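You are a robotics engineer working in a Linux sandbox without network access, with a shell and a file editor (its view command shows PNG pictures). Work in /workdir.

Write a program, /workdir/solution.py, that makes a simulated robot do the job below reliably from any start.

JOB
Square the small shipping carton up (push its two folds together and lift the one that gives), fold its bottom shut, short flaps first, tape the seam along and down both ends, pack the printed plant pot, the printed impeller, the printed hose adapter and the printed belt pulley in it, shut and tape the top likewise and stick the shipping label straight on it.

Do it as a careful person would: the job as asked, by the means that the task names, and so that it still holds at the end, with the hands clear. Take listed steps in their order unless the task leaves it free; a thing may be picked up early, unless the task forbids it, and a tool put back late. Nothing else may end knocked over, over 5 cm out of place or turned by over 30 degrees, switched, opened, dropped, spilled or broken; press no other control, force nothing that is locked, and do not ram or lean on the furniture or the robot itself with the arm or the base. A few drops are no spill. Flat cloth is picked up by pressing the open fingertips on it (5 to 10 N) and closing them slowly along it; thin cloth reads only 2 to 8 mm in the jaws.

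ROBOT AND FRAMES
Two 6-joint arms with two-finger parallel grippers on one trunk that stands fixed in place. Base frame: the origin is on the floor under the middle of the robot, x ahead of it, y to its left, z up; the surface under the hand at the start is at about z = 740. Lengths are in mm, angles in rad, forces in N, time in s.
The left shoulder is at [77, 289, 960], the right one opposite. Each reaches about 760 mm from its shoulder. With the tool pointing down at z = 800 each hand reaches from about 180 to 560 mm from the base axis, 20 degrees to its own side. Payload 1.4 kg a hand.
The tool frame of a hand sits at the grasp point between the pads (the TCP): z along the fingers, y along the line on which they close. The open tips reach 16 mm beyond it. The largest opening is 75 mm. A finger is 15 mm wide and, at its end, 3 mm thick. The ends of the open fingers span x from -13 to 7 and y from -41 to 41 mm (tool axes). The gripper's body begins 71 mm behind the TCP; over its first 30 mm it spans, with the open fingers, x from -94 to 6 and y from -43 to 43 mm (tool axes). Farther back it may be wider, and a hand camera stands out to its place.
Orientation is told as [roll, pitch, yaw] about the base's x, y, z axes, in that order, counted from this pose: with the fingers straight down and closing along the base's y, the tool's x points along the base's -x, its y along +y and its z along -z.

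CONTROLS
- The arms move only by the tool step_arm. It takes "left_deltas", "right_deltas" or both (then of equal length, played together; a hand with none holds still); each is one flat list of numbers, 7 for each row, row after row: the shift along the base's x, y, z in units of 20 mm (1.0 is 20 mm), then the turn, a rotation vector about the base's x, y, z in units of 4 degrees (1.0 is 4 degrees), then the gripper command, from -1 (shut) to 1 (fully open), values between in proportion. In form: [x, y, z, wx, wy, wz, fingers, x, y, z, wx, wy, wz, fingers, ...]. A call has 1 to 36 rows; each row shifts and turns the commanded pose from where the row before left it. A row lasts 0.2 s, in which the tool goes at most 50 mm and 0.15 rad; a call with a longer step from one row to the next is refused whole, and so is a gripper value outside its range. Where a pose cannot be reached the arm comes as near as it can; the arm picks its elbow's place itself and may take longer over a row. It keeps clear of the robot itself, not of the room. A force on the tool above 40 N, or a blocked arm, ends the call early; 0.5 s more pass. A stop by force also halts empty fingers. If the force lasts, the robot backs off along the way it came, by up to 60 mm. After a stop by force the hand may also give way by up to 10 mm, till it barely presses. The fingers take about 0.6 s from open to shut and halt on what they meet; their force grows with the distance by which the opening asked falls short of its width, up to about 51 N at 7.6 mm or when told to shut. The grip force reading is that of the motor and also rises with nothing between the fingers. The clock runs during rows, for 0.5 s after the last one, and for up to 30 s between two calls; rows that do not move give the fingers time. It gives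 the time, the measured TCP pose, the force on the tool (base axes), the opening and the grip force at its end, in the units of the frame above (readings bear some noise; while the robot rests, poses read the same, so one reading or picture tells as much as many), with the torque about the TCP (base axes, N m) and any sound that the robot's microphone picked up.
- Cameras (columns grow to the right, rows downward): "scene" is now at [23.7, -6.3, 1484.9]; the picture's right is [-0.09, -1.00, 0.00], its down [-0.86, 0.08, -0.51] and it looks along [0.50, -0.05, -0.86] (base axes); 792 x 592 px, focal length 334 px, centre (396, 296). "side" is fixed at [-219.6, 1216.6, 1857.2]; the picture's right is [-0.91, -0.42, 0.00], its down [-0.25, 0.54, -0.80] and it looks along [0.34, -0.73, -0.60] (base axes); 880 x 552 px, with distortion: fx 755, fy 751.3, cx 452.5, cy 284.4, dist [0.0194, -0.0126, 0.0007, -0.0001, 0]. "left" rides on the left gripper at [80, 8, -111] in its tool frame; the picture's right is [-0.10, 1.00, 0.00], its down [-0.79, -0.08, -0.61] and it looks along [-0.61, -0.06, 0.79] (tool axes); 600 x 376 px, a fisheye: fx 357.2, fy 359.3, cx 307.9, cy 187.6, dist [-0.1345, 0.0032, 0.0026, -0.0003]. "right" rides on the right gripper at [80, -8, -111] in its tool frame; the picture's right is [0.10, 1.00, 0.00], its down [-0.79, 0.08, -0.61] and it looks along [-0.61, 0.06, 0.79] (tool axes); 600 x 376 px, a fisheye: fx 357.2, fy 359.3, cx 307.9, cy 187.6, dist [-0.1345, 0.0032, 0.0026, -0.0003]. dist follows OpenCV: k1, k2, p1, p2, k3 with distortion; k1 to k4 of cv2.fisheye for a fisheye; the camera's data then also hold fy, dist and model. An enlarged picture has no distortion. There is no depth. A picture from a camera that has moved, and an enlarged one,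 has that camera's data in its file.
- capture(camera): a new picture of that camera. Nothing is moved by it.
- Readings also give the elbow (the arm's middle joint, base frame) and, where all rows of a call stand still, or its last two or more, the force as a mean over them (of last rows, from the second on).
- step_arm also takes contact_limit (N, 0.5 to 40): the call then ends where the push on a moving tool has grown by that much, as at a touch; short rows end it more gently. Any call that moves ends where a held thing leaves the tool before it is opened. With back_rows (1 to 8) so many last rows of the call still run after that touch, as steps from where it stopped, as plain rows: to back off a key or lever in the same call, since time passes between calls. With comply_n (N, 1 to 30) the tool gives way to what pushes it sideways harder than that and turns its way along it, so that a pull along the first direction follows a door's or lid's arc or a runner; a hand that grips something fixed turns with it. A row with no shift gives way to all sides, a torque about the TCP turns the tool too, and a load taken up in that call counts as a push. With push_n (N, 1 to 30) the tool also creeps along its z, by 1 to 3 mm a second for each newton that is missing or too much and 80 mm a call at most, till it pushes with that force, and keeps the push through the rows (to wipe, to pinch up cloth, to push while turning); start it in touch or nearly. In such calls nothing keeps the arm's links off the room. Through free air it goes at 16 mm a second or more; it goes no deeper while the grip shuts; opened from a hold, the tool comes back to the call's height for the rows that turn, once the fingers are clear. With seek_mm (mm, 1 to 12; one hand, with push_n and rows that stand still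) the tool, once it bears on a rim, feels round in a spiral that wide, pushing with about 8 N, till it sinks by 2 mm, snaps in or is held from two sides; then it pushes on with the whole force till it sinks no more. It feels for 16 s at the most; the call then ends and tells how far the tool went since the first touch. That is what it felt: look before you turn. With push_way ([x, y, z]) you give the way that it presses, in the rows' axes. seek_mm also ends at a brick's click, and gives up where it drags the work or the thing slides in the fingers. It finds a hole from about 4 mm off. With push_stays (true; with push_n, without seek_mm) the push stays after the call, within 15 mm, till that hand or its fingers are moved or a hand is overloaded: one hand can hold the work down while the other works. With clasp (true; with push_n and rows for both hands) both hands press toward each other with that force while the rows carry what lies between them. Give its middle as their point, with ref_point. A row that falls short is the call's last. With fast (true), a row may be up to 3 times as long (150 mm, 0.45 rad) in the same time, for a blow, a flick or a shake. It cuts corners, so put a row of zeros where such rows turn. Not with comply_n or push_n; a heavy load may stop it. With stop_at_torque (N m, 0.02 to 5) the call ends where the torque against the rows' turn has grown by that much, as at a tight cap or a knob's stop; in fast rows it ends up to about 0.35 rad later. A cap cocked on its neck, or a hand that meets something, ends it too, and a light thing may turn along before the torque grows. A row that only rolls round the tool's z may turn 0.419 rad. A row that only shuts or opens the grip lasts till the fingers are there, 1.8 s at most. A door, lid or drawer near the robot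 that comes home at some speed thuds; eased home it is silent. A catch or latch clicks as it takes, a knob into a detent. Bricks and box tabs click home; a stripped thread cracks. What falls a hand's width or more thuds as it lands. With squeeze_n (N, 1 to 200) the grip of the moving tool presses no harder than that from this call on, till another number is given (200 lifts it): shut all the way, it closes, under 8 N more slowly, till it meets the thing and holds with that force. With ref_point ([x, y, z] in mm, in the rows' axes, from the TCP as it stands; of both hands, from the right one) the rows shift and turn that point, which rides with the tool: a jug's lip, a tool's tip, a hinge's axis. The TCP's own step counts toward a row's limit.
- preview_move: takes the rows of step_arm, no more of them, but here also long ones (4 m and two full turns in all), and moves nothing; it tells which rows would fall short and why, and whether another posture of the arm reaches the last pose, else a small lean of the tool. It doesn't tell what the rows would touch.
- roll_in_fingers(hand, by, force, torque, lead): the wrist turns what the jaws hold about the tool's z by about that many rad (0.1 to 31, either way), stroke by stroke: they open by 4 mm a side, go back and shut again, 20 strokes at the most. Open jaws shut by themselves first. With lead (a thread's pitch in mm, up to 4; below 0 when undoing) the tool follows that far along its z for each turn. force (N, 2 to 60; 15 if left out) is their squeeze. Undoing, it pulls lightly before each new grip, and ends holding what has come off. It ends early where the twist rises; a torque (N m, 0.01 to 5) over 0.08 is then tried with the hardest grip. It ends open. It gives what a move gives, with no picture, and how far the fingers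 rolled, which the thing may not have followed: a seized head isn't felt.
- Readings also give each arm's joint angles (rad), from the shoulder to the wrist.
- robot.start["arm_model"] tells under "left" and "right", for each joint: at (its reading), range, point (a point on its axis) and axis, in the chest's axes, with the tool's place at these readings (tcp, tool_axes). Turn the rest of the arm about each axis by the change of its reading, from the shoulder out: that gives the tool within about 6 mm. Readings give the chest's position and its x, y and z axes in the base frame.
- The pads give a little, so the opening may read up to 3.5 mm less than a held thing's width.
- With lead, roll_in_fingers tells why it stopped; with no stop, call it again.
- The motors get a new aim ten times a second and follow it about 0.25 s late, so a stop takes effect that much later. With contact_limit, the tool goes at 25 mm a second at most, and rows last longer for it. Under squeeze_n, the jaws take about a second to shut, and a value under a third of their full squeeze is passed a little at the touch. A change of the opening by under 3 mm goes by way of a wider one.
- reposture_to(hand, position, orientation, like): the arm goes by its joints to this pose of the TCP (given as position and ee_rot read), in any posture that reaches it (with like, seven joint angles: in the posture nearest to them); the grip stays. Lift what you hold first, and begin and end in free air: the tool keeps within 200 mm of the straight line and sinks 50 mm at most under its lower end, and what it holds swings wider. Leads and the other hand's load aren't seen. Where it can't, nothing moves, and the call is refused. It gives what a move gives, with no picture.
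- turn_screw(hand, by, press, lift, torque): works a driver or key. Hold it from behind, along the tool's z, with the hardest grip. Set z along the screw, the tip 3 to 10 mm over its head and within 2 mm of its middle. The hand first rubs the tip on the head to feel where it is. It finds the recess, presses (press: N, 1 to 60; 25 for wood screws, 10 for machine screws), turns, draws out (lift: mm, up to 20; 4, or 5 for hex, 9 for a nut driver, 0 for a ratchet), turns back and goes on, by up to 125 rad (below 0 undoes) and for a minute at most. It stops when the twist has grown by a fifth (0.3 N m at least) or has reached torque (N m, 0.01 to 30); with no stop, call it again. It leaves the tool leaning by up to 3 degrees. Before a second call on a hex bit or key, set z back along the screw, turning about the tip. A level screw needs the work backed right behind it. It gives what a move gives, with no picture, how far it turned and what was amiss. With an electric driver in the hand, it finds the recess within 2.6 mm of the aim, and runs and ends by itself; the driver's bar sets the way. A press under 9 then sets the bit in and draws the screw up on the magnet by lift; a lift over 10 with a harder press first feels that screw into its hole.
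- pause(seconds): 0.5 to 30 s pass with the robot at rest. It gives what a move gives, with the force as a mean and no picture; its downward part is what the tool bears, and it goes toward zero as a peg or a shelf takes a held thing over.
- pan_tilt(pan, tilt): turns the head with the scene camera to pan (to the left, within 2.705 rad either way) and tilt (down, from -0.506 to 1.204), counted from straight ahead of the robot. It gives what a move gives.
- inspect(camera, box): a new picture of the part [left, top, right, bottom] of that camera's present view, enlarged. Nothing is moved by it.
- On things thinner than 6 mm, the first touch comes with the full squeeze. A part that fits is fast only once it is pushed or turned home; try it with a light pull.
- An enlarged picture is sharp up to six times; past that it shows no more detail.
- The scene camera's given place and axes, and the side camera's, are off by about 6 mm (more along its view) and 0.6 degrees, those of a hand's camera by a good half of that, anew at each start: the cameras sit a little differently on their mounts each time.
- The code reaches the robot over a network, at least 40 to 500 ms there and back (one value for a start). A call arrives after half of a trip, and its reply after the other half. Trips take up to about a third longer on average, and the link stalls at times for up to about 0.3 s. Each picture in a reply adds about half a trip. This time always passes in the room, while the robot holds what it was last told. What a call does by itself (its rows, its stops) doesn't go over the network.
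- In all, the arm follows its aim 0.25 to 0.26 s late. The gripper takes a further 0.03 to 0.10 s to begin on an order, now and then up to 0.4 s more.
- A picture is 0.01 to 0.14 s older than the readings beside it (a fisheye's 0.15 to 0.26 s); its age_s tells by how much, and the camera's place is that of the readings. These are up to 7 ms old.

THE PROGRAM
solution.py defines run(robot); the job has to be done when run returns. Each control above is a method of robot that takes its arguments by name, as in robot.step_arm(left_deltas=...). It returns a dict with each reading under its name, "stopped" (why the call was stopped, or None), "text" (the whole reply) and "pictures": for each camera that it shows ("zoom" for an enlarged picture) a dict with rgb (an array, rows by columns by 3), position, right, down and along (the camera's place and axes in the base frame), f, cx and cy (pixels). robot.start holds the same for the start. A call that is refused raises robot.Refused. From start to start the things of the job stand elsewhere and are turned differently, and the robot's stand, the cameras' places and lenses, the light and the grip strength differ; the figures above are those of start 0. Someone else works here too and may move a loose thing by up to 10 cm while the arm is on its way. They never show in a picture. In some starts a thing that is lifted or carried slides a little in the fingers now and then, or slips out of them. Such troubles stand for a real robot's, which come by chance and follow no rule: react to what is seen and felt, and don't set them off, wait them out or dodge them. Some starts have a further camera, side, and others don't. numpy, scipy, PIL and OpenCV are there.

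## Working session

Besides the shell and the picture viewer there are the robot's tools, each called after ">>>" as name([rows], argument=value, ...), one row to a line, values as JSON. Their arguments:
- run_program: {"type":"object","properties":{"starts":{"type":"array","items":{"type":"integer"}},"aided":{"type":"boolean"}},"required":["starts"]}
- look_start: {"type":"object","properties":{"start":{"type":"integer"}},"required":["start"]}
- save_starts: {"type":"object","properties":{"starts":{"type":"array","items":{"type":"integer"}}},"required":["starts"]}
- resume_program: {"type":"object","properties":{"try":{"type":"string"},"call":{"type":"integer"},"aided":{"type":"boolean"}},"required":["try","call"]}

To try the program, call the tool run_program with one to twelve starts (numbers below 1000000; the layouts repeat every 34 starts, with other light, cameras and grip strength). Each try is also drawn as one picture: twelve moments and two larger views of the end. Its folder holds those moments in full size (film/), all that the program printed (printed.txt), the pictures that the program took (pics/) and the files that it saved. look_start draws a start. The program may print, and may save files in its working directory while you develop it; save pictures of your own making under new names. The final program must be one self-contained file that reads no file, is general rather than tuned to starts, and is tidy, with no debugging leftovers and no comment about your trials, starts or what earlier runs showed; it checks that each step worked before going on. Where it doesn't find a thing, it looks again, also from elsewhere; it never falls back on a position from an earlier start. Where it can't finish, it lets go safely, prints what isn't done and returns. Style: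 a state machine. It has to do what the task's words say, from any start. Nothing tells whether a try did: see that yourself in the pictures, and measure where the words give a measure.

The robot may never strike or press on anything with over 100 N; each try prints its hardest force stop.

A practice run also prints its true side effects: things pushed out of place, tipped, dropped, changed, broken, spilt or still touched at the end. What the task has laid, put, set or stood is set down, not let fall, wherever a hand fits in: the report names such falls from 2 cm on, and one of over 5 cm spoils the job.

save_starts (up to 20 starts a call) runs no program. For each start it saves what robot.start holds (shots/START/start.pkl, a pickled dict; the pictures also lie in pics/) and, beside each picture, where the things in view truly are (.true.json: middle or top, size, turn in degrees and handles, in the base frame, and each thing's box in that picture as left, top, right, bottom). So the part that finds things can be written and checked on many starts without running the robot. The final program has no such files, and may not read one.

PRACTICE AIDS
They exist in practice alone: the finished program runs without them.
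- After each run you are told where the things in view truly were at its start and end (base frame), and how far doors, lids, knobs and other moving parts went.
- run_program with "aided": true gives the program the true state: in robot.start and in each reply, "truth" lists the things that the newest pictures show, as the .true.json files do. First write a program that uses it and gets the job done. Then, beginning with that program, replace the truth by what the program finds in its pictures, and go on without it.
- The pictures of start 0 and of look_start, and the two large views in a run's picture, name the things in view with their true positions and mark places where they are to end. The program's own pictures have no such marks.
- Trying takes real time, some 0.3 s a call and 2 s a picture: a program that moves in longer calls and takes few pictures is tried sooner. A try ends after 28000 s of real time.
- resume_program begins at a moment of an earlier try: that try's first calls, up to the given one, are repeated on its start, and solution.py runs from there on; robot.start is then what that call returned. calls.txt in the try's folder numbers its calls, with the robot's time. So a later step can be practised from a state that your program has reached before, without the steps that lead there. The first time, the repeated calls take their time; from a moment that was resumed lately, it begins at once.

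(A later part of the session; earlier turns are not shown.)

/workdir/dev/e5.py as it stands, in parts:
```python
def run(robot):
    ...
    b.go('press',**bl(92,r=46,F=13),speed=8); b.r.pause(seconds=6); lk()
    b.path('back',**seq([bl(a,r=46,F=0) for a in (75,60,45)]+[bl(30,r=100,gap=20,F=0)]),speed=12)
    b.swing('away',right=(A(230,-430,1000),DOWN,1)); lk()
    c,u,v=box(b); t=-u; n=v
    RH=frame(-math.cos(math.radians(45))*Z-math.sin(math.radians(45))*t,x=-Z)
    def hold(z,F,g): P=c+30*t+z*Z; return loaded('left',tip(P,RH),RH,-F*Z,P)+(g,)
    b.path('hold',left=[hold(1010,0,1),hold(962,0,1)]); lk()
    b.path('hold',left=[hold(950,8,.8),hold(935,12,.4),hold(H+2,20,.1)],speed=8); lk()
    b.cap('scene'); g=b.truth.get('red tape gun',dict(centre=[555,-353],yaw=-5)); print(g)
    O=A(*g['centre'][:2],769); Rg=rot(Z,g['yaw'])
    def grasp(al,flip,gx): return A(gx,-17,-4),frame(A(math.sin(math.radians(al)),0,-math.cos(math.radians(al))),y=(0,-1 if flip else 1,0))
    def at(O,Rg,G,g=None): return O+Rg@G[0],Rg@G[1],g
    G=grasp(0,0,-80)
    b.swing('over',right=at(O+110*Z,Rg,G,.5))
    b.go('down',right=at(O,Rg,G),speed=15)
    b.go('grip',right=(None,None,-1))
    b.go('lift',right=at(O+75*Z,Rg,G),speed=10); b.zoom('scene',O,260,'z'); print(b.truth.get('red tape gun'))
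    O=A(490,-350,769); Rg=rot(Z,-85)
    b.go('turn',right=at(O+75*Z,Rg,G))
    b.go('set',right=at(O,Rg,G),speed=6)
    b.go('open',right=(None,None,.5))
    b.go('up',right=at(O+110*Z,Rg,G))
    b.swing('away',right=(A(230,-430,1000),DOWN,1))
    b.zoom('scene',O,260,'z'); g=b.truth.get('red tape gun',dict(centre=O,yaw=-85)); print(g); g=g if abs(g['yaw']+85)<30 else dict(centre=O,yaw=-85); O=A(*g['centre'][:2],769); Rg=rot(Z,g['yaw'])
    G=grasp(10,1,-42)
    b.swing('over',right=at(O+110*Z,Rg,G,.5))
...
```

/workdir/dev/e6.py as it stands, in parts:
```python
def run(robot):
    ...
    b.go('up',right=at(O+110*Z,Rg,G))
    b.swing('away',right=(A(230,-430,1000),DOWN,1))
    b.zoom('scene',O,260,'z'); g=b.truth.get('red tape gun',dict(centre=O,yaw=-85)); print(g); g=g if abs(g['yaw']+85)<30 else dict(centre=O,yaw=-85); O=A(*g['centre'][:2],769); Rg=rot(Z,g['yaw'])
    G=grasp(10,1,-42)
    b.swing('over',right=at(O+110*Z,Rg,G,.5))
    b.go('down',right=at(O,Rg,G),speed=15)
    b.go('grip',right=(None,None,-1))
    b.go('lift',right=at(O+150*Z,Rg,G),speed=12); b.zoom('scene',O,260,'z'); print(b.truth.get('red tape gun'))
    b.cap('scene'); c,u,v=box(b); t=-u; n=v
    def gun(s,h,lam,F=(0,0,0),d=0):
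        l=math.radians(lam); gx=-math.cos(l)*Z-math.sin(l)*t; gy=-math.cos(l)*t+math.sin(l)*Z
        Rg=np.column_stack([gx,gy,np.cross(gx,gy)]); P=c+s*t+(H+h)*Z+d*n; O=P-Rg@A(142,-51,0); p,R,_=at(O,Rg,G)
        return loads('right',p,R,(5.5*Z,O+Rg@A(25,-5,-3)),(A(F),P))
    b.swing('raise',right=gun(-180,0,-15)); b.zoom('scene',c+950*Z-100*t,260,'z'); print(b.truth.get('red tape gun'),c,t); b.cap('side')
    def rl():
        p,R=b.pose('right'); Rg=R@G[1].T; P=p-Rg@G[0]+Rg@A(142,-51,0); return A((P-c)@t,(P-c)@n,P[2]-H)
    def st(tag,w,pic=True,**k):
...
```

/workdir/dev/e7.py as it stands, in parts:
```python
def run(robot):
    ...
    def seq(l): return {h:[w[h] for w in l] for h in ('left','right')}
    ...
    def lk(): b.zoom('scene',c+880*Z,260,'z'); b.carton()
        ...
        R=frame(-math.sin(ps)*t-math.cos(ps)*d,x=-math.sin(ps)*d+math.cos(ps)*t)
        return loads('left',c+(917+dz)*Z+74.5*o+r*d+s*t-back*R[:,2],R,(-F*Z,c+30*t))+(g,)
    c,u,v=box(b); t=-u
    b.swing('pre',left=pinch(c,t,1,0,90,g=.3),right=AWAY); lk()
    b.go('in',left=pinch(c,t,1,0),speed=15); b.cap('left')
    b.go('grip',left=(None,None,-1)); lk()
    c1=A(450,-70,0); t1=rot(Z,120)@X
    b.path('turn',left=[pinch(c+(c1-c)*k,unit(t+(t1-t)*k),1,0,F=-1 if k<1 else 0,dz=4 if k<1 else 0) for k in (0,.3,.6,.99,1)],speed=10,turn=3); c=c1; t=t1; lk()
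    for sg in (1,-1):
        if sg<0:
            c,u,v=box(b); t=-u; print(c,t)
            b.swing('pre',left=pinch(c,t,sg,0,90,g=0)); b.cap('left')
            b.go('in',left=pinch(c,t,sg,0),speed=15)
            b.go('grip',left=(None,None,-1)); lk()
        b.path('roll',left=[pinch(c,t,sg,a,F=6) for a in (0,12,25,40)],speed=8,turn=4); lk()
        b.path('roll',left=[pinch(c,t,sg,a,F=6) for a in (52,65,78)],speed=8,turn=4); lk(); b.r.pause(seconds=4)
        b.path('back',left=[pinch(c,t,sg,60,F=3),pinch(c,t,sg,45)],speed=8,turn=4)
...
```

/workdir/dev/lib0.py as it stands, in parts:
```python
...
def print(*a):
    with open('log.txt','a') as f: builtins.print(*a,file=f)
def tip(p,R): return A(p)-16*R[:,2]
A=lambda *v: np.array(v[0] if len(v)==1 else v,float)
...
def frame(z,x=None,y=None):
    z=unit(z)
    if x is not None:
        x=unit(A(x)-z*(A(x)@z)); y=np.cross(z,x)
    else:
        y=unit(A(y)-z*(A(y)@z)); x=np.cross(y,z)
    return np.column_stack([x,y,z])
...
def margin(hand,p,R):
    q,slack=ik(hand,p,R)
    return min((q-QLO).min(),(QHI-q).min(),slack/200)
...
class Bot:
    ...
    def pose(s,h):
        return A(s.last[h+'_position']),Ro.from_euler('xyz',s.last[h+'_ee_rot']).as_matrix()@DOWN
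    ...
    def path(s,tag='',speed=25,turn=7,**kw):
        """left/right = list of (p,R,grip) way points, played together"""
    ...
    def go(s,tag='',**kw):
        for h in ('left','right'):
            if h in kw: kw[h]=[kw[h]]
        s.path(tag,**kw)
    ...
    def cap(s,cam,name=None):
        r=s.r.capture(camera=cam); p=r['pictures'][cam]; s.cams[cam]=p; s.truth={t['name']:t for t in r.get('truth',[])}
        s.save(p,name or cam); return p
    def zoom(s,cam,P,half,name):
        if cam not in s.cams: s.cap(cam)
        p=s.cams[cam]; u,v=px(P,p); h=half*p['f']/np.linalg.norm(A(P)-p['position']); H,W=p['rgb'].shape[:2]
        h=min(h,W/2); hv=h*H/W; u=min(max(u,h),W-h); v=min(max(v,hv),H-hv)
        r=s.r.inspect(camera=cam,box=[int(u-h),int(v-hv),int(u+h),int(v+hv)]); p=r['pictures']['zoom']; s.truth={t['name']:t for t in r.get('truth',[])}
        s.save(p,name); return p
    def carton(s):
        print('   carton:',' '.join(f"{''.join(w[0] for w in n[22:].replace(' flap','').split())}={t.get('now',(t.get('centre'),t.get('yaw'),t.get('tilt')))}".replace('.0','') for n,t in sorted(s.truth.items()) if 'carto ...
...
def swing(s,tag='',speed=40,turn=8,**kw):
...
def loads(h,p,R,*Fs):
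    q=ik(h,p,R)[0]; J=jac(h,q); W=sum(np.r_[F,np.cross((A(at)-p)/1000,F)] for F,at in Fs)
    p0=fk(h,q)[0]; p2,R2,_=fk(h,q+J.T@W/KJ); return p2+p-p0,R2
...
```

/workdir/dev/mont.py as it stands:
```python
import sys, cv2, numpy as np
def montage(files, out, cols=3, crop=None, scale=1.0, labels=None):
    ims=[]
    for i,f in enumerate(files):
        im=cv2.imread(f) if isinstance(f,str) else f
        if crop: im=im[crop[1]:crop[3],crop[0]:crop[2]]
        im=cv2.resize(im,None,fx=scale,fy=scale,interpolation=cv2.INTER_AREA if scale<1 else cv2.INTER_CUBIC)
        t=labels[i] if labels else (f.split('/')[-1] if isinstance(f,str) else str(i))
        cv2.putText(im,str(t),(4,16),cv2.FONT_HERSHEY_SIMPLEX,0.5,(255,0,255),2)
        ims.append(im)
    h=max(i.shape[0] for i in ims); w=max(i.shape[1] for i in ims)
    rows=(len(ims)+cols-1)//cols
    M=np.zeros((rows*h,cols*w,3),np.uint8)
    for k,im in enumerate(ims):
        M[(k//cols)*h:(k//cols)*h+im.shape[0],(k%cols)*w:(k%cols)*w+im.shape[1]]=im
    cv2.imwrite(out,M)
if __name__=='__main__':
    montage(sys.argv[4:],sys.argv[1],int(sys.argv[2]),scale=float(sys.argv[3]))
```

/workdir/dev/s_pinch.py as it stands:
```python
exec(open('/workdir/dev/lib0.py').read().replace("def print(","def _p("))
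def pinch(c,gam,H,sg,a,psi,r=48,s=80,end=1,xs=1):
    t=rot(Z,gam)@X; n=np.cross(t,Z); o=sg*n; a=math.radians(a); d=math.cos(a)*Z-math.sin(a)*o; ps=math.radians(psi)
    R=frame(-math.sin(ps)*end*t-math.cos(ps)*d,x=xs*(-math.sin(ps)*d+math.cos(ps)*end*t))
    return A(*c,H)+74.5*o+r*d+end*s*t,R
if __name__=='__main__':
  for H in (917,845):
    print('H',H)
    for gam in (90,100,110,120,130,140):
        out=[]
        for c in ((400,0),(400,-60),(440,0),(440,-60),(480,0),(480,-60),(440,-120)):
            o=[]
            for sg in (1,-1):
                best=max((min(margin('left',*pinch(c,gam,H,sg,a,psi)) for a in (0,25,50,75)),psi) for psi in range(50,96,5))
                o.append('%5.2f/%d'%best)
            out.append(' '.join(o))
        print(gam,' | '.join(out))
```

View /workdir/view/a.png

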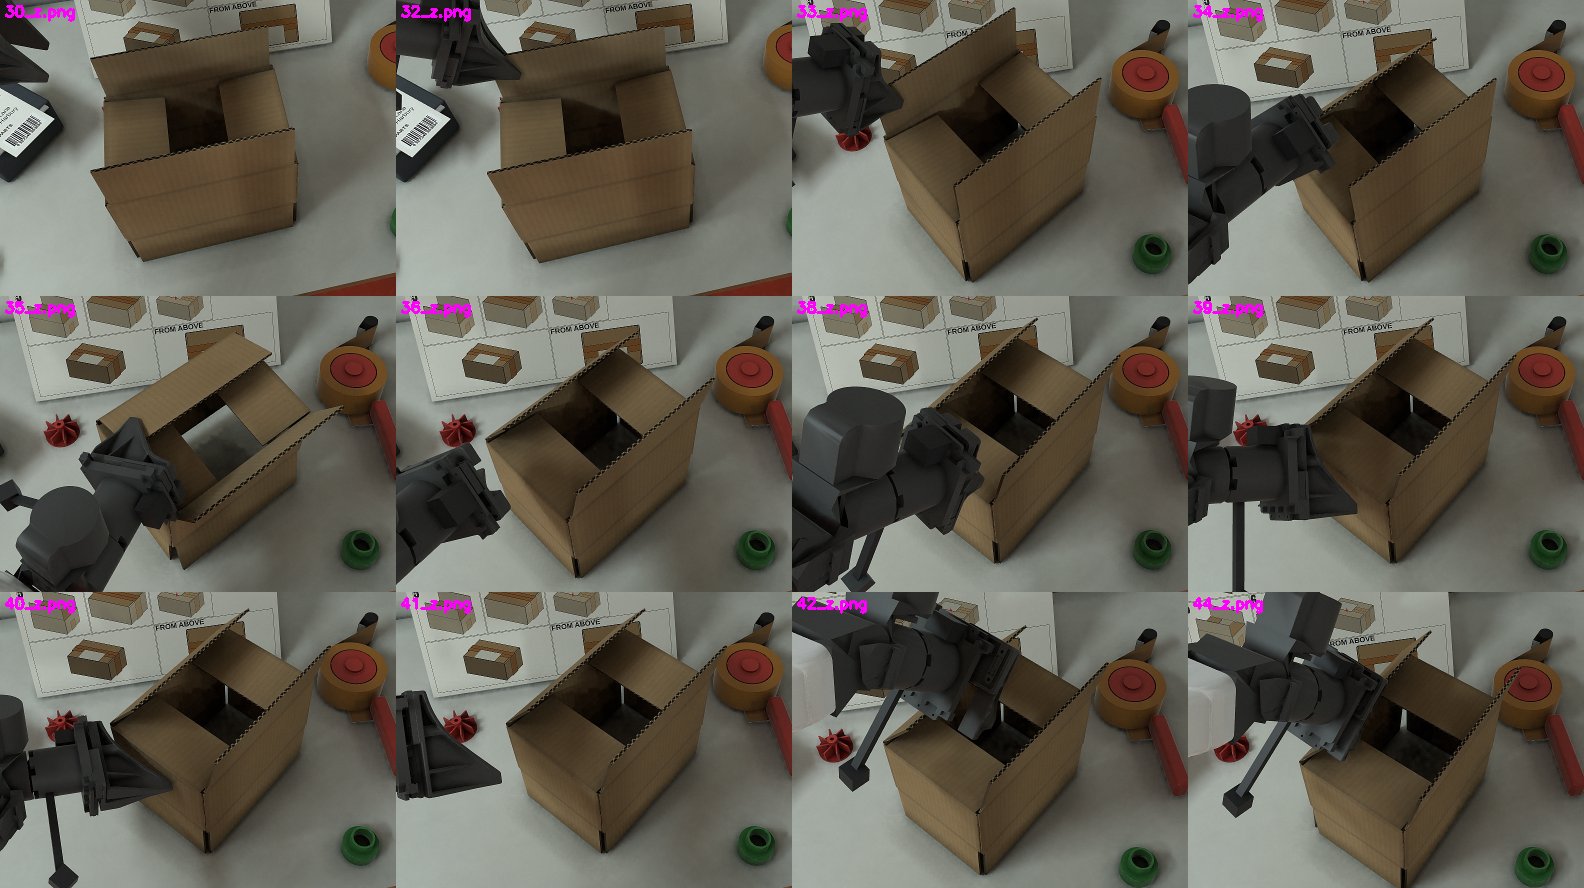

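```bash
cd /workdir; cat > /tmp/s.py <<'E'
__name__='x'; exec(open('/workdir/dev/s_pinch.py').read())
for psi in (70,80):
  for H in (917,845):
    print('psi',psi,'H',H)
    cs=((400,-60),(440,-60),(480,-60),(400,-120),(440,-120),(480,-120)); print(cs)
    for gam in (100,110,120,130,140):
        print(gam,' | '.join(' '.join('%5.2f'%min(margin('left',*pinch(c,gam,H,sg,a,psi,r=46,s=s)) for a in (0,25,50,75) for s in (88,150)) for sg in (1,-1)) for c in cs))
E
python3 /tmp/s.py
```

```text
psi 70 H 917
((400, -60), (440, -60), (480, -60), (400, -120), (440, -120), (480, -120))
100  0.07  0.05 |  0.17  0.05 |  0.27  0.06 |  0.12  0.16 |  0.20  0.13 |  0.29  0.11
110 -0.04  0.20 |  0.05  0.18 |  0.15  0.16 |  0.05  0.38 |  0.12  0.34 |  0.20  0.30
120 -0.09  0.23 | -0.01  0.34 |  0.08  0.38 |  0.04  0.21 |  0.10  0.31 |  0.17  0.41
130 -0.04  0.04 |  0.01  0.14 |  0.07  0.24 |  0.11  0.09 |  0.14  0.18 |  0.19  0.27
140  0.09 -0.07 |  0.10  0.03 |  0.13  0.12 |  0.25  0.04 |  0.24  0.11 |  0.27  0.19
psi 70 H 845
((400, -60), (440, -60), (480, -60), (400, -120), (440, -120), (480, -120))
100 -0.35  0.05 | -0.17  0.05 | -0.02  0.06 | -0.24  0.16 | -0.10  0.13 |  0.03  0.11
110 -0.55  0.18 | -0.35  0.18 | -0.19  0.16 | -0.36  0.14 | -0.22  0.29 | -0.09  0.30
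120 -0.64 -0.15 | -0.46  0.02 | -0.30  0.17 | -0.37 -0.12 | -0.26  0.02 | -0.15  0.16
130 -0.56 -0.42 | -0.44 -0.23 | -0.31 -0.07 | -0.27 -0.30 | -0.20 -0.15 | -0.12 -0.01
140 -0.34 -0.60 | -0.30 -0.40 | -0.22 -0.24 | -0.08 -0.37 | -0.06 -0.25 | -0.01 -0.12
psi 80 H 917
((400, -60), (440, -60), (480, -60), (400, -120), (440, -120), (480, -120))
100  0.02  0.13 |  0.12  0.12 |  0.23  0.10 |  0.05  0.30 |  0.15  0.27 |  0.25  0.24
110 -0.14  0.13 | -0.02  0.24 |  0.08  0.31 | -0.06  0.13 |  0.04  0.23 |  0.13  0.33
120 -0.25 -0.06 | -0.13  0.05 | -0.02  0.16 | -0.11 -0.01 | -0.02  0.09 |  0.06  0.19
130 -0.26 -0.20 | -0.16 -0.08 | -0.07  0.03 | -0.08 -0.09 | -0.02  0.00 |  0.05  0.09
140 -0.16 -0.27 | -0.11 -0.16 | -0.05 -0.05 |  0.01 -0.10 |  0.05 -0.03 |  0.09  0.05
psi 80 H 845
((400, -60), (440, -60), (480, -60), (400, -120), (440, -120), (480, -120))
100 -0.35  0.11 | -0.18  0.12 | -0.03  0.10 | -0.28  0.07 | -0.13  0.21 |  0.01  0.24
110 -0.59 -0.20 | -0.39 -0.04 | -0.22  0.11 | -0.44 -0.18 | -0.29 -0.03 | -0.15  0.11
120 -0.77 -0.47 | -0.56 -0.29 | -0.38 -0.13 | -0.52 -0.37 | -0.38 -0.21 | -0.24 -0.07
130 -0.79 -0.70 | -0.61 -0.48 | -0.45 -0.31 | -0.47 -0.49 | -0.37 -0.34 | -0.27 -0.20
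140 -0.63 -0.80 | -0.53 -0.60 | -0.42 -0.43 | -0.33 -0.51 | -0.28 -0.39 | -0.20 -0.27
```

```bash
cd /workdir; python3 - <<'E'
s=open('dev/e7.py').read()
i=s.index("    for sg in (1,-1):")
s=s[:i]+'''    n=np.cross(t,Z)
    def push(a,F=7,gap=0,r=58,s=-25):
        tl=math.radians(55-a/3); a=math.radians(a); d=math.cos(a)*Z+math.sin(a)*n; m=-math.cos(a)*n+math.sin(a)*Z
        R=frame(-math.cos(tl)*Z+math.sin(tl)*n,x=-n); P=c+917*Z-74.5*n+r*d+(4+gap)*m+s*t
        return P,R,-F*m
    def duo(a,F,gap=0):
        P,R,f=push(a,F,gap); p,RL,_=pinch(c,t,1,0)
        p,RL=pinch0
        return dict(right=loads('right',tip(P,R),R,(f,P))+(-1,),left=loads('left',p,RL,(-(f@n)*n,P),(-5*Z,c+30*t))+(-1,))
    pinch0=pinch(c,t,1,0)[:2]
    b.swing('pre',right=duo(0,0,50)['right'])
    b.go('touch',**duo(0,0),speed=10)
    b.path('push',**seq([duo(a,7) for a in (0,10,20,30)]),speed=8,turn=4); lk()
    b.path('push',**seq([duo(a,7) for a in (40,50,60)]),speed=8,turn=4); lk()
    b.path('push',**seq([duo(a,7) for a in (70,80)]+[duo(90,11)]),speed=8,turn=4); lk()
    b.path('roll',left=[pinch(c,t,1,a,F=5) for a in (0,12,25,40)],speed=8,turn=4); lk()
    b.path('roll',left=[pinch(c,t,1,a,F=5) for a in (52,65,76)],speed=8,turn=4); lk(); b.r.pause(seconds=4)
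    b.path('back',left=[pinch(c,t,1,60,F=3),pinch(c,t,1,45)],speed=8,turn=4)
    b.go('open',left=(None,None,-.4))
    b.go('out',left=pinch(c,t,1,45,80),speed=15); lk()
    RH=frame(-math.cos(math.radians(45))*Z-math.sin(math.radians(45))*t,x=-Z)
    def hold(z,F,g,s=45,d=0): P=c+s*t+z*Z+d*n; return loads('left',tip(P,RH),RH,(-F*Z,P))+(g,)
    b.swing('hold',left=hold(1010,0,.6,110,10))
    b.path('hold',left=[hold(1000,0,.6,d=12),hold(965,0,.6,d=12)]); lk()
    b.path('hold',left=[hold(955,5,.6,d=8),hold(945,7,.6,d=3),hold(935,7,.5),hold(H+2,9,.3)],speed=6); lk()
    P,R,f=push(90,0)
    b.go('hand over',left=hold(H+2,18,.3),right=(tip(P,R)+4*Z,R),speed=8)
    b.go('up',right=(tip(P,R)+60*Z-40*n,R)); lk()
    b.swing('away',right=AWAY); lk()
'''
open('dev/e7.py','w').write(s)
E
./mk e7 025 82 | cut -c1-150
```

```text
('025_start8',82)
21:34:06
==== live from call 82

last: #108 [216] away | r 234,-427,999 e 4,3,-
```

>>> resume_program(try="025_start8", call=82, aided=true)

```text
start 8: the program ran to its end; ended at 224 s after 23 calls; force stops 0; side effects: order box back bottom is still touched; order box front bottom is still touched; picture: runs/026_start8/film.png
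truly, at the start (base frame, mm): small shipping carton middle [424.0, -26.0, 742.0], turned -79.0 degrees; printed plant pot middle [364.0, 359.0, 764.0], turned -7.0 degrees; small shipping carton inside top [380.0, -34.0, 818.0], turned -79.0 degrees; printed impeller middle [611.0, 130.0, 753.0], turned 91.0 degrees; printed hose adapter middle [311.0, -262.0, 759.0], turned 70.0 degrees; printed belt pulley middle [319.0, -412.0, 751.0], turned -21.0 degrees; shipping label middle [567.0, 278.0, 815.0], turned -43.0 degrees; small shipping carton back bottom flap middle [365.0, -190.0, 751.0], turned to 0.0 degrees (shut 90.0, open 0.0); cooling duct middle [355.0, 482.0, 750.0], turned -90.0 degrees; steel thumb nut middle [350.0, 600.0, 749.0], turned -90.0 degrees; small shipping carton back wall middle [452.0, -173.0, 751.0], turned to 178.0 degrees (shut 90.0, open 0.0); silicone heater cover middle [440.0, 470.0, 751.0], turned -90.0 degrees; small shipping carton front bottom flap middle [337.0, -43.0, 742.0], turned to 0.0 degrees (shut 90.0, open 0.0); small shipping carton left bottom flap middle [334.0, -7.0, 748.0], turned to 0.0 degrees (shut 90.0, open 0.0); clogged nozzle middle [520.0, 484.0, 764.0], turned -90.0 degrees; small shipping carton back top flap middle [539.0, -157.0, 751.0], turned to 0.0 degrees (shut 90.0, open 0.0)
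truly, at the end (base frame, mm): small shipping carton middle [388.0, -109.0, 866.0], turned -60.0 degrees; printed plant pot middle [364.0, 359.0, 764.0], turned -7.0 degrees; small shipping carton inside top [455.0, -70.0, 911.0], turned -60.0 degrees; printed impeller middle [611.0, 130.0, 753.0], turned 91.0 degrees; printed hose adapter middle [311.0, -262.0, 759.0], turned 70.0 degrees; printed belt pulley middle [319.0, -412.0, 751.0], turned -21.0 degrees; shipping label middle [567.0, 278.0, 815.0], turned -43.0 degrees; small shipping carton front bottom flap middle [421.0, -90.0, 919.0], turned to 86.6 degrees (shut 90.0, open 0.0); small shipping carton left bottom flap middle [417.0, -9.0, 908.0], turned to 97.3 degrees (shut 90.0, open 0.0); small shipping carton back bottom flap middle [496.0, -52.0, 939.0], turned to 55.6 degrees (shut 90.0, open 0.0); small shipping carton right bottom flap middle [494.0, -136.0, 909.0], turned to 96.8 degrees (shut 90.0, open 0.0); small shipping carton left wall middle [399.0, 24.0, 866.0], turned to 88.0 degrees (shut 90.0, open 0.0); small shipping carton back wall middle [523.0, -36.0, 866.0], turned to 92.0 degrees (shut 90.0, open 0.0); small shipping carton right wall middle [513.0, -169.0, 866.0], turned to 88.0 degrees (shut 90.0, open 0.0); small shipping carton front top flap middle [389.0, -109.0, 778.0], turned to 0.8 degrees (shut 90.0, open 0.0); small shipping carton left top flap middle [399.0, 24.0, 782.0], turned to -0.0 degrees (shut 90.0, open 0.0)
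truly, parts that move: small shipping carton back bottom flap turns from 90 (shut) to 0 (open) degrees: 0 at the start, -1.9 to 76.6 on the way, 55.6 at the end; small shipping carton back wall turns from 90 (shut) to 0 (open) degrees: 178 at the start, 91.7 to 178 on the way, 92 at the end; small shipping carton front bottom flap turns from 90 (shut) to 0 (open) degrees: 0 at the start, 0 to 90.6 on the way, 86.6 at the end; small shipping carton left bottom flap turns from 90 (shut) to 0 (open) degrees: 0 at the start, 0 to 97.4 on the way, 97.3 at the end; small shipping carton back top flap turns from 90 (shut) to 0 (open) degrees: 0 at the start, 0 to 1.2 on the way, 0.7 at the end; small shipping carton right bottom flap turns from 90 (shut) to 0 (open) degrees: 97 at the start, 96.8 to 97 on the way, 96.8 at the end; small shipping carton right wall turns from 90 (shut) to 0 (open) degrees: 87.4 at the start, 87.4 to 88.3 on the way, 88 at the end; small shipping carton left wall turns from 90 (shut) to 0 (open) degrees: 87.4 at the start, 87.4 to 88.3 on the way, 88 at the end
```

```bash
cd /workdir; ./lg 60 | sed -E 's/ (l|r|b|f)(w|t)=[-0-9.]+//g' | cut -c1-170; cd runs/026_start8; python3 ../../dev/mont.py ../../view/a.png 4 0.5 $(ls [0-9]*_z.png | tail -10)
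```

```text
runs/026_start8 21:36:07
==== live from call 82
   carton: =([383, -108, 867], -60, 90) bb=-1.1 fb=0 lb=97.3 rb=96.9
#83 [182] pre | r 343,-161,985 e 3,2,1 r 0,0,0 F 2,0,2 w0.0 
#84 [184] touch | l 478,37,968 e 16,-14,38 r -5,-7,-2 F -2,3,1 w2.5 | r 383,-137,982 e 0,1,-3 r 0,0,0 F -3,-2,-2 w0.0 
#85 [187] push | l 477,34,968 e 54,10,42 r -2,-13,6 F 10,2,4 w2.9 | r 414,-122,982 e -10,-8,-3 r -2,2,0 F -7,-5,1 w0.0 
   carton: =([388, -107, 872], -60, 92) bb=4.3 fb=27.7 lb=97.3 rb=96.9
#87 [190] push | l 477,35,968 e 39,0,41 r -3,-11,3 F 8,0,5 w2.9 | r 431,-111,960 e 0,-2,14 r 0,-1,0 F -10,-5,3 w0.0 
   carton: =([388, -107, 866], -60, 90) bb=2 fb=57.7 lb=97.3 rb=96.9
#89 [193] push | l 479,37,967 e 17,-14,37 r -4,-7,-2 F 6,-1,5 w2.7 | r 439,-106,935 e 26,13,38 r 4,-8,0 F 0,-1,12 w0.0 
   carton: =([387, -107, 866], -60, 90) bb=1.2 fb=90.5 lb=97.3 rb=96.9
#91 [196] roll | l 451,22,959 e 23,-16,53 r -7,-8,0 F 6,-6,6 w2.7 
   carton: =([387, -107, 866], -60, 90) bb=39.9 fb=90.5 lb=97.3 rb=96.8
#93 [200] roll | l 436,14,934 e 15,-9,54 r -10,-6,1 F 0,1,14 w2.7 
   carton: =([387, -107, 866], -60, 90) bb=73.9 fb=90.6 lb=97.3 rb=96.8
#96 [208] back | l 449,21,957 e 5,2,5 r 0,-2,1 F 0,1,-1 w2.5 
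#97 [209] open | l 447,21,953 e 3,2,1 r 0,-1,0 F 0,-1,-1 w22.6 
#98 [211] out | l 390,68,980 e 4,1,1 r 0,-1,0 F 4,-5,-1 w22.6 
   carton: =([387, -107, 866], -60, 90) bb=41.6 fb=90.6 lb=97.3 rb=96.8
#100 [213] hold | l 399,41,1021 e 1,1,0 r 0,-1,0 F 3,-4,1 w59.5 
#101 [215] hold | l 434,-14,981 e 2,1,4 r 0,-1,0 F 3,-2,3 w59.5 
   carton: =([387, -107, 866], -60, 90) bb=41.9 fb=90.6 lb=97.3 rb=96.8
#103 [220] hold | l 441,-11,942 e 50,-19,60 r -7,-14,1 F 1,2,8 w49.0 
   carton: =([386, -108, 866], -60, 90) bb=76.6 fb=90.6 lb=97.3 rb=96.8
#105 [224] hand over | l 454,-16,952 e 100,-58,112 r -17,-28,-1 F 5,-2,3 w48.8 | r 442,-103,941 e 0,0,1 r 0,0,0 F -2,0,1 w0.0 STOP stopped in row 9 (left hand): the arm w
     ! stopped in row 9 (left hand): the arm was blocked (hand on something outside); the commanded pose is now the measured one
ABORTED
```

View /workdir/view/a.png

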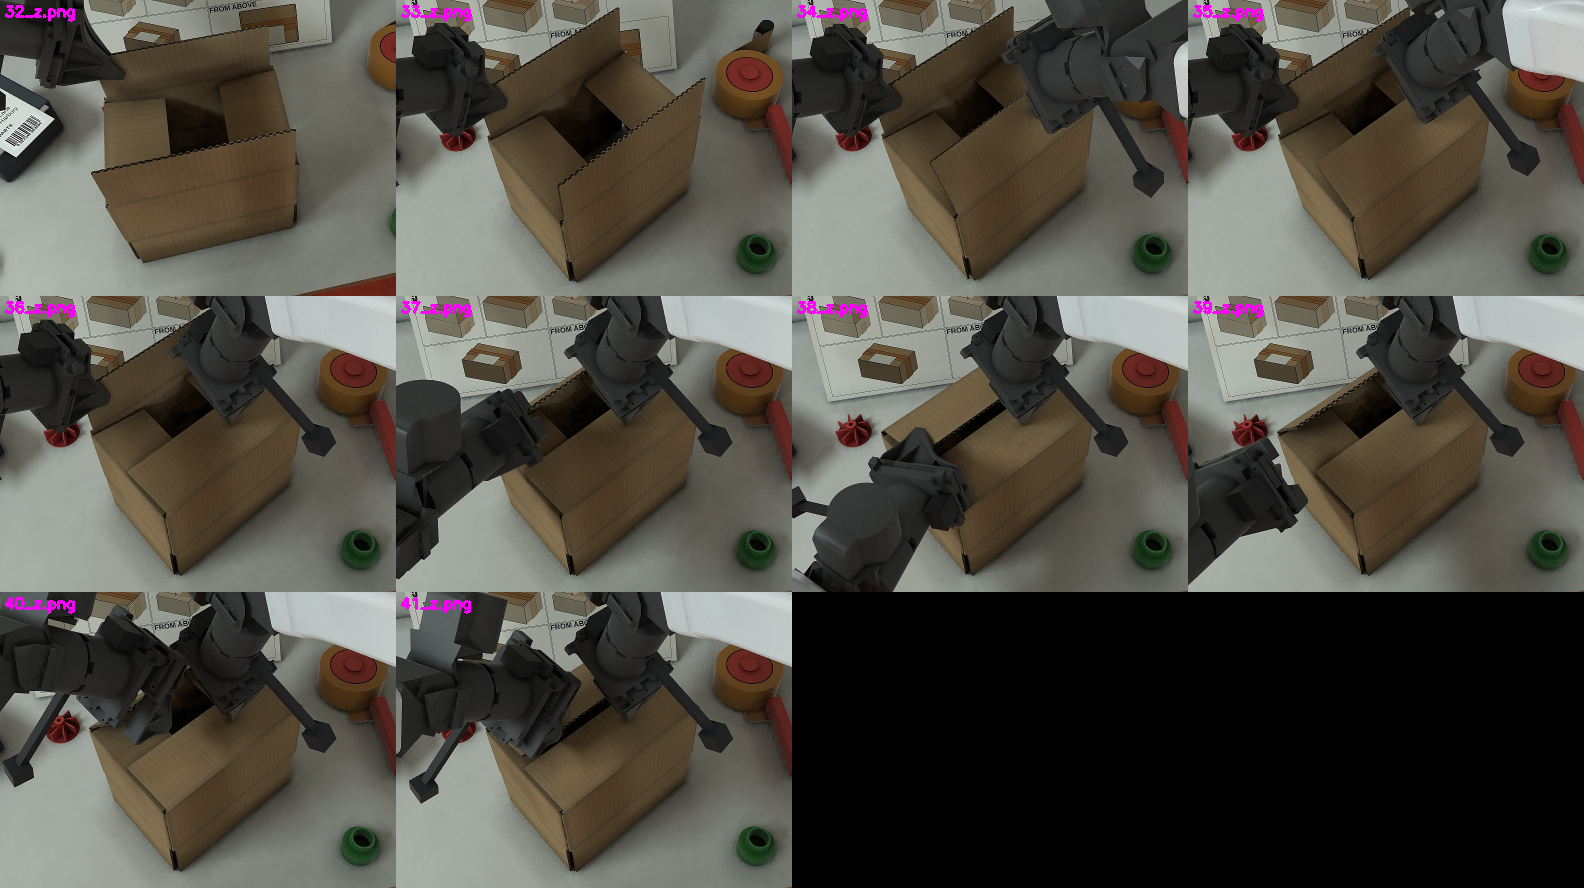

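```bash
cd /workdir; python3 - <<'E'
s=open('dev/e7.py').read()
i=s.index("    RH=frame(-math.cos(math.radians(45))")
e5=open('dev/e5.py').read()
g=e5[e5.index("    b.cap('scene'); g=b.truth.get('red tape gun'"):]
s=s[:i]+'''    RH=frame(-math.cos(math.radians(27))*Z-math.sin(math.radians(27))*t,x=-Z)
    def hold(z,F,g,s=70,d=0,Fs=()): P=c+s*t+z*Z+d*n; return loads('left',tip(P,RH),RH,(-F*Z,P),*Fs)+(g,)
    b.swing('hold',left=hold(1000,0,.6,130,10))
    b.path('hold',left=[hold(995,0,.6,d=12),hold(965,0,.6,d=12)]); lk()
    b.path('hold',left=[hold(955,5,.6,d=8),hold(945,7,.6,d=3),hold(935,8,.4),hold(H+2,11,.15)],speed=6); lk()
    P,R,f=push(90,0)
    b.go('hand over',left=hold(H+2,20,.15),right=(tip(P,R)+4*Z,R),speed=8)
    b.go('up',right=(tip(P,R)+60*Z-40*n,R)); lk()
    b.swing('away',right=AWAY); lk()
'''+g.replace('A(490,-350,769)','A(500,-400,769)')
open('dev/e7.py','w').write(s)
E
./mk e7 026 99 | cut -c1-150
```

```text
('026_start8',99)
21:36:37
==== live from call 99
{'name': 'red tape gun', 'centre': [555.0, -354.0, 769.0], 'size': [307.0, 125.0, 58.0], 'yaw': -5.0, 'tilt': 0, 'foot_top_z': [740.0, 798.0], 'handle
#111 [228] over 
{'name': 'red tape gun', 'centre': [555.0, -354.0, 769.0], 'size': [307.0, 125.0, 58.0], 'yaw': -5.0, 'tilt': 0, 'foot_top_z': [740.0, 798.0], 'handle
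#116 [237] turn 
{'name': 'red tape gun', 'centre': [555.0, -354.0, 769.0], 'size': [307.0, 125.0, 58.0], 'yaw': -5.0, 'tilt': 0, 'foot_top_z': [740.0, 798.0], 'handle
#122 [249] over 
{'name': 'red tape gun', 'centre': [555.0, -354.0, 769.0], 'size': [307.0, 125.0, 58.0], 'yaw': -5.0, 'tilt': 0, 'foot_top_z': [740.0, 798.0], 'handle
#128 [260] raise 
{'name': 'red tape gun', 'centre': [555.0, -354.0, 769.0], 'size': [307.0, 125.0, 58.0], 'yaw': -5.0, 'tilt': 0, 'foot_top_z': [740.0, 798.0], 'handle

last: #128 [260] raise | r 616,-278,1175 e 25,
```

```bash
cd /workdir; sed -i "s/A(500,-400,769)/A(500,-380,769)/; s/    b.cap('scene'); c,u,v=box(b); t=-u; n=v/    c=A(454,-69,0)/" dev/e7.py; NODRY=1 ./mk e7 026 99; grep -n "c=A(454" solution.py
```

```text
('026_start8',99)
21:36:55
294:    c=A(454,-69,0)
```

>>> resume_program(try="026_start8", call=99, aided=true)

```text
start 8: the program ran to its end; ended at 271 s after 30 calls; force stops 0; side effects: order box back bottom is still touched; order box front bottom is still touched; order gun is still touched; picture: runs/027_start8/film.png
truly, at the start (base frame, mm): small shipping carton middle [424.0, -26.0, 742.0], turned -79.0 degrees; printed plant pot middle [364.0, 359.0, 764.0], turned -7.0 degrees; small shipping carton inside top [380.0, -34.0, 818.0], turned -79.0 degrees; printed impeller middle [611.0, 130.0, 753.0], turned 91.0 degrees; printed hose adapter middle [311.0, -262.0, 759.0], turned 70.0 degrees; printed belt pulley middle [319.0, -412.0, 751.0], turned -21.0 degrees; shipping label middle [567.0, 278.0, 815.0], turned -43.0 degrees; small shipping carton back bottom flap middle [365.0, -190.0, 751.0], turned to 0.0 degrees (shut 90.0, open 0.0); cooling duct middle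 [355.0, 482.0, 750.0], turned -90.0 degrees; steel thumb nut middle [350.0, 600.0, 749.0], turned -90.0 degrees; small shipping carton back wall middle [452.0, -173.0, 751.0], turned to 178.0 degrees (shut 90.0, open 0.0); silicone heater cover middle [440.0, 470.0, 751.0], turned -90.0 degrees; small shipping carton front bottom flap middle [337.0, -43.0, 742.0], turned to 0.0 degrees (shut 90.0, open 0.0); small shipping carton left bottom flap middle [334.0, -7.0, 748.0], turned to 0.0 degrees (shut 90.0, open 0.0); clogged nozzle middle [520.0, 484.0, 764.0], turned -90.0 degrees; small shipping carton back top flap middle [539.0, -157.0, 751.0], turned to 0.0 degrees (shut 90.0, open 0.0)
truly, at the end (base frame, mm): small shipping carton middle [384.0, -109.0, 866.0], turned -60.0 degrees; printed plant pot middle [364.0, 359.0, 764.0], turned -7.0 degrees; small shipping carton inside top [451.0, -71.0, 911.0], turned -60.0 degrees; printed impeller middle [611.0, 130.0, 753.0], turned 91.0 degrees; printed hose adapter middle [311.0, -262.0, 759.0], turned 70.0 degrees; printed belt pulley middle [319.0, -412.0, 751.0], turned -21.0 degrees; shipping label middle [567.0, 278.0, 815.0], turned -43.0 degrees; small shipping carton left bottom flap middle [414.0, -8.0, 906.0], turned to 101.2 degrees (shut 90.0, open 0.0); red tape gun middle [592.0, -297.0, 1050.0], turned 119.0 degrees; small shipping carton left wall middle [396.0, 25.0, 866.0], turned to 88.5 degrees (shut 90.0, open 0.0); small shipping carton back bottom flap middle [486.0, -55.0, 917.0], turned to 89.7 degrees (shut 90.0, open 0.0); small shipping carton front bottom flap middle [417.0, -90.0, 917.0], turned to 90.8 degrees (shut 90.0, open 0.0); small shipping carton back wall middle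 [519.0, -36.0, 866.0], turned to 91.5 degrees (shut 90.0, open 0.0); small shipping carton left top flap middle [396.0, 25.0, 781.0], turned to -0.0 degrees (shut 90.0, open 0.0); small shipping carton right bottom flap middle [489.0, -136.0, 909.0], turned to 96.8 degrees (shut 90.0, open 0.0); small shipping carton back top flap middle [520.0, -35.0, 778.0], turned to -0.9 degrees (shut 90.0, open 0.0)
truly, parts that move: small shipping carton back bottom flap turns from 90 (shut) to 0 (open) degrees: 0 at the start, -1.1 to 89.7 on the way, 89.7 at the end; small shipping carton back wall turns from 90 (shut) to 0 (open) degrees: 178 at the start, 91.5 to 178 on the way, 91.5 at the end; small shipping carton front bottom flap turns from 90 (shut) to 0 (open) degrees: 0 at the start, 0 to 90.8 on the way, 90.8 at the end; small shipping carton left bottom flap turns from 90 (shut) to 0 (open) degrees: 0 at the start, 0 to 101.2 on the way, 101.2 at the end; small shipping carton back top flap turns from 90 (shut) to 0 (open) degrees: 0 at the start, -0.9 to 0.7 on the way, -0.9 at the end; small shipping carton left wall turns from 90 (shut) to 0 (open) degrees: 87.4 at the start, 87.4 to 88.5 on the way, 88.5 at the end; small shipping carton right bottom flap turns from 90 (shut) to 0 (open) degrees: 96.9 at the start, 96.8 to 96.9 on the way, 96.8 at the end; small shipping carton left top flap turns from 90 (shut) to 0 (open) degrees: -0 at the start, -0 to -0 on the way, -0 at the end
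```

```bash
cd /workdir; ./lg 60 | sed -E 's/ (l|r|b|f)(w|t)=[-0-9.]+//g' | cut -c1-170; cd runs/027_start8; python3 ../../dev/mont.py ../../view/a.png 4 0.5 $(ls [0-9]*.png | tail -8)
```

```text
runs/027_start8 21:39:28
==== live from call 99
   carton: =([387, -107, 866], -60, 90) bb=41.6 fb=90.6 lb=97.3 rb=96.8
#100 [215] hold | l 390,55,1013 e 0,1,-1 r 0,0,0 F -6,3,-4 w59.5 
#101 [217] hold | l 424,4,978 e 3,1,-1 r 0,0,0 F 5,-4,3 w59.7 
   carton: =([387, -107, 866], -60, 90) bb=43.5 fb=90.6 lb=97.3 rb=96.8
#103 [222] hold | l 419,5,939 e 32,-16,45 r -6,-10,0 F 4,-2,13 w42.8 
   carton: =([385, -108, 866], -60, 90) bb=88.2 fb=90.6 lb=97.3 rb=96.8
#105 [224] hand over | l 417,6,936 e 53,-36,71 r -12,-15,-1 F -3,5,18 w42.8 | r 443,-104,938 e 1,-1,-1 r 0,0,0 F -8,-4,-3 w0.0 
#106 [226] up | r 410,-121,991 e 2,2,-4 r 0,0,0 F -1,-1,-1 w0.0 
   carton: =([385, -108, 866], -60, 90) bb=89 fb=90.7 lb=98.4 rb=96.8
#108 [229] away | r 233,-427,999 e 3,3,-1 r 0,0,0 F -4,1,-3 w75.0 
   carton: =([385, -109, 866], -60, 90) bb=89.1 fb=90.7 lb=98.9 rb=96.8
{'centre': [555, -353], 'yaw': -5}
#111 [233] over | r 475,-361,875 e 1,2,0 r 0,0,0 F 2,-1,-1 w55.9 
#112 [235] down | r 478,-362,767 e 4,1,2 r 0,-1,0 F -1,0,1 w55.9 
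#113 [237] grip | r 477,-362,767 e 3,1,2 r 0,0,0 F -4,0,1 w21.8 
#114 [239] lift | r 464,-361,824 e -9,2,-16 r 0,3,0 F 13,-2,-5 w21.8 
{'name': 'red tape gun', 'centre': [541.0, -350.0, 820.0], 'size': [307.0, 125.0, 58.0], 'yaw': -6.0, 'tilt': 4, 'foot_top_z': [780.0, 860.0], 'handles': [[447.0, -358.0,
#116 [243] turn | r 470,-298,826 e -7,4,-14 r 1,3,0 F 3,-1,-4 w21.8 
#117 [246] set | r 476,-300,768 e 0,2,3 r 0,0,0 F 0,0,1 w21.8 
#118 [248] open | r 476,-300,769 e 0,1,4 r 0,0,0 F 0,0,0 w55.8 
#119 [250] up | r 476,-300,870 e 0,2,-5 r 0,0,0 F 0,0,-2 w55.8 
#120 [253] away | r 234,-429,1000 e 4,1,0 r 0,0,0 F 0,0,0 w74.8 
{'centre': array([ 500., -380.,  769.]), 'yaw': -85}
#122 [257] over | r 480,-338,875 e 1,2,0 r 0,0,0 F -10,-2,0 w55.8 
#123 [260] down | r 483,-337,766 e 4,3,2 r 0,0,0 F 2,0,2 w55.8 
#124 [261] grip | r 482,-338,765 e 2,2,0 r 0,0,0 F -3,0,0 w21.9 
#125 [264] lift | r 475,-333,895 e -4,6,-20 r 2,3,0 F -8,0,-7 w21.9 
{'name': 'red tape gun', 'centre': [494.0, -371.0, 897.0], 'size': [307.0, 125.0, 58.0], 'yaw': -87.0, 'tilt': 4, 'foot_top_z': [859.0, 934.0], 'handles': [[471.0, -278.0
#127 [270] raise | r 592,-290,1098 e 2,1,-39 r 1,7,-1 F 9,0,0 w21.9 
{'name': 'red tape gun', 'centre': [592.0, -297.0, 1050.0], 'size': [307.0, 125.0, 58.0], 'yaw': 119.0, 'tilt': 90, 'foot_top_z': [885.0, 1215.0], 'handles': [[597.0, -30
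```

View /workdir/view/a.png

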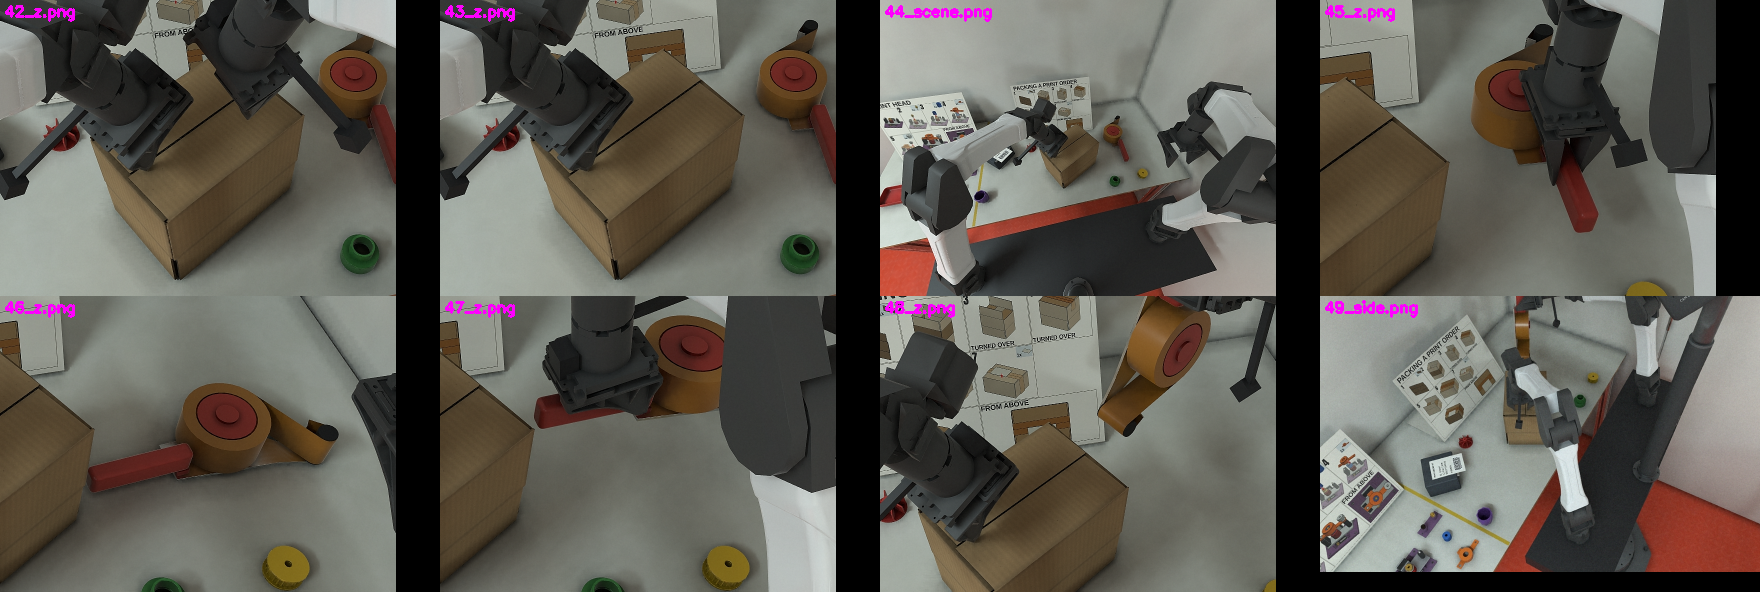

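```bash
cd /workdir; cp dev/e7.py dev/e8.py; cat >> dev/e8.py <<'E'
    c=A(451.5,-71,0)
    def rl():
        p,R=b.pose('right'); Rg=R@G[1].T; P=p-Rg@G[0]+Rg@A(142,-51,0); return A((P-c)@t,(P-c)@n,P[2]-H)
    def st(tag,w,pic=True,**k):
        b.path(tag,right=w,**k); P=rl(); s=''
        if pic:
            b.zoom('scene',c+(P[0]-20)*t+(H+P[2]-10)*Z,130,'z'); b.carton()
        print('     roller',P,s)
    st('near',[gun(-150,-60,-15,d=-8)],pic=False)
    st('press',[gun(-124,-60,-15,4*t,d=-8)],speed=5)
    st('roll',[gun(-124,-20,-15,4*t,d=-8)],speed=6)
    st('corner',[gun(-124,-5,-15,2*t,d=-8),gun(-120,8,-10,1*t-2*Z,d=-6),gun(-108,10,-5,-4*Z,d=-4)],speed=5)
    st('top',[gun(-80,10,0,-5*Z,d=-4)],speed=6)
    st('top',[gun(-50,10,0,-5*Z,d=-4)],speed=6)
    st('lift',[gun(-50,15,0),gun(-50,60,0)],speed=6)
    st('lift',[gun(-60,110,0)],speed=6); b.cap('side'); print(list(b.truth))
E
./mk e8 027 129 | grep -i -A1 margin; tail -1 runs/027_start8/calls.txt
```

```text
129 270.4 s capture
```

>>> resume_program(try="027_start8", call=129, aided=true)

```text
start 8: the program ran to its end; ended at 298 s after 16 calls; force stops 0; side effects: order box back bottom is still touched; order box front bottom is still touched; order gun is still touched; picture: runs/028_start8/film.png
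truly, at the start (base frame, mm): small shipping carton middle [424.0, -26.0, 742.0], turned -79.0 degrees; printed plant pot middle [364.0, 359.0, 764.0], turned -7.0 degrees; small shipping carton inside top [380.0, -34.0, 818.0], turned -79.0 degrees; printed impeller middle [611.0, 130.0, 753.0], turned 91.0 degrees; printed hose adapter middle [311.0, -262.0, 759.0], turned 70.0 degrees; printed belt pulley middle [319.0, -412.0, 751.0], turned -21.0 degrees; shipping label middle [567.0, 278.0, 815.0], turned -43.0 degrees; small shipping carton back bottom flap middle [365.0, -190.0, 751.0], turned to 0.0 degrees (shut 90.0, open 0.0); cooling duct middle [355.0, 482.0, 750.0], turned -90.0 degrees; steel thumb nut middle [350.0, 600.0, 749.0], turned -90.0 degrees; small shipping carton back wall middle [452.0, -173.0, 751.0], turned to 178.0 degrees (shut 90.0, open 0.0); silicone heater cover middle [440.0, 470.0, 751.0], turned -90.0 degrees; small shipping carton front bottom flap middle [337.0, -43.0, 742.0], turned to 0.0 degrees (shut 90.0, open 0.0); small shipping carton left bottom flap middle [334.0, -7.0, 748.0], turned to 0.0 degrees (shut 90.0, open 0.0); clogged nozzle middle [520.0, 484.0, 764.0], turned -90.0 degrees; small shipping carton back top flap middle [539.0, -157.0, 751.0], turned to 0.0 degrees (shut 90.0, open 0.0)
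truly, at the end (base frame, mm): small shipping carton middle [383.0, -109.0, 866.0], turned -60.0 degrees; printed plant pot middle [364.0, 359.0, 764.0], turned -7.0 degrees; small shipping carton inside top [450.0, -71.0, 911.0], turned -60.0 degrees; printed impeller middle [611.0, 130.0, 753.0], turned 91.0 degrees; printed hose adapter middle [311.0, -262.0, 759.0], turned 70.0 degrees; printed belt pulley middle [319.0, -412.0, 751.0], turned -21.0 degrees; shipping label middle [567.0, 278.0, 815.0], turned -43.0 degrees; small shipping carton left bottom flap middle [413.0, -8.0, 904.0], turned to 103.6 degrees (shut 90.0, open 0.0); red tape gun middle [508.0, -164.0, 1181.0], turned 79.0 degrees; small shipping carton left wall middle [396.0, 24.0, 866.0], turned to 88.6 degrees (shut 90.0, open 0.0); small shipping carton back bottom flap middle [485.0, -55.0, 917.0], turned to 90.6 degrees (shut 90.0, open 0.0); small shipping carton front bottom flap middle [417.0, -90.0, 916.0], turned to 90.9 degrees (shut 90.0, open 0.0); small shipping carton back wall middle [519.0, -36.0, 866.0], turned to 91.4 degrees (shut 90.0, open 0.0); small shipping carton left top flap middle [396.0, 24.0, 781.0], turned to -0.0 degrees (shut 90.0, open 0.0); small shipping carton right bottom flap middle [488.0, -136.0, 909.0], turned to 96.8 degrees (shut 90.0, open 0.0); small shipping carton back top flap middle [519.0, -36.0, 778.0], turned to -1.4 degrees (shut 90.0, open 0.0)
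truly, parts that move: small shipping carton back bottom flap turns from 90 (shut) to 0 (open) degrees: 0 at the start, 0 to 90.6 on the way, 90.6 at the end; small shipping carton back wall turns from 90 (shut) to 0 (open) degrees: 178 at the start, 91.4 to 178 on the way, 91.4 at the end; small shipping carton front bottom flap turns from 90 (shut) to 0 (open) degrees: 0 at the start, 0 to 90.9 on the way, 90.9 at the end; small shipping carton left bottom flap turns from 90 (shut) to 0 (open) degrees: 0 at the start, 0 to 103.6 on the way, 103.6 at the end; small shipping carton back top flap turns from 90 (shut) to 0 (open) degrees: 0 at the start, -1.4 to 0 on the way, -1.4 at the end; small shipping carton right bottom flap turns from 90 (shut) to 0 (open) degrees: 96.8 at the start, 96.8 to 96.8 on the way, 96.8 at the end; small shipping carton left wall turns from 90 (shut) to 0 (open) degrees: 88.3 at the start, 88.3 to 88.6 on the way, 88.6 at the end; small shipping carton right wall turns from 90 (shut) to 0 (open) degrees: 88.3 at the start, 88.3 to 88.5 on the way, 88.5 at the end
```

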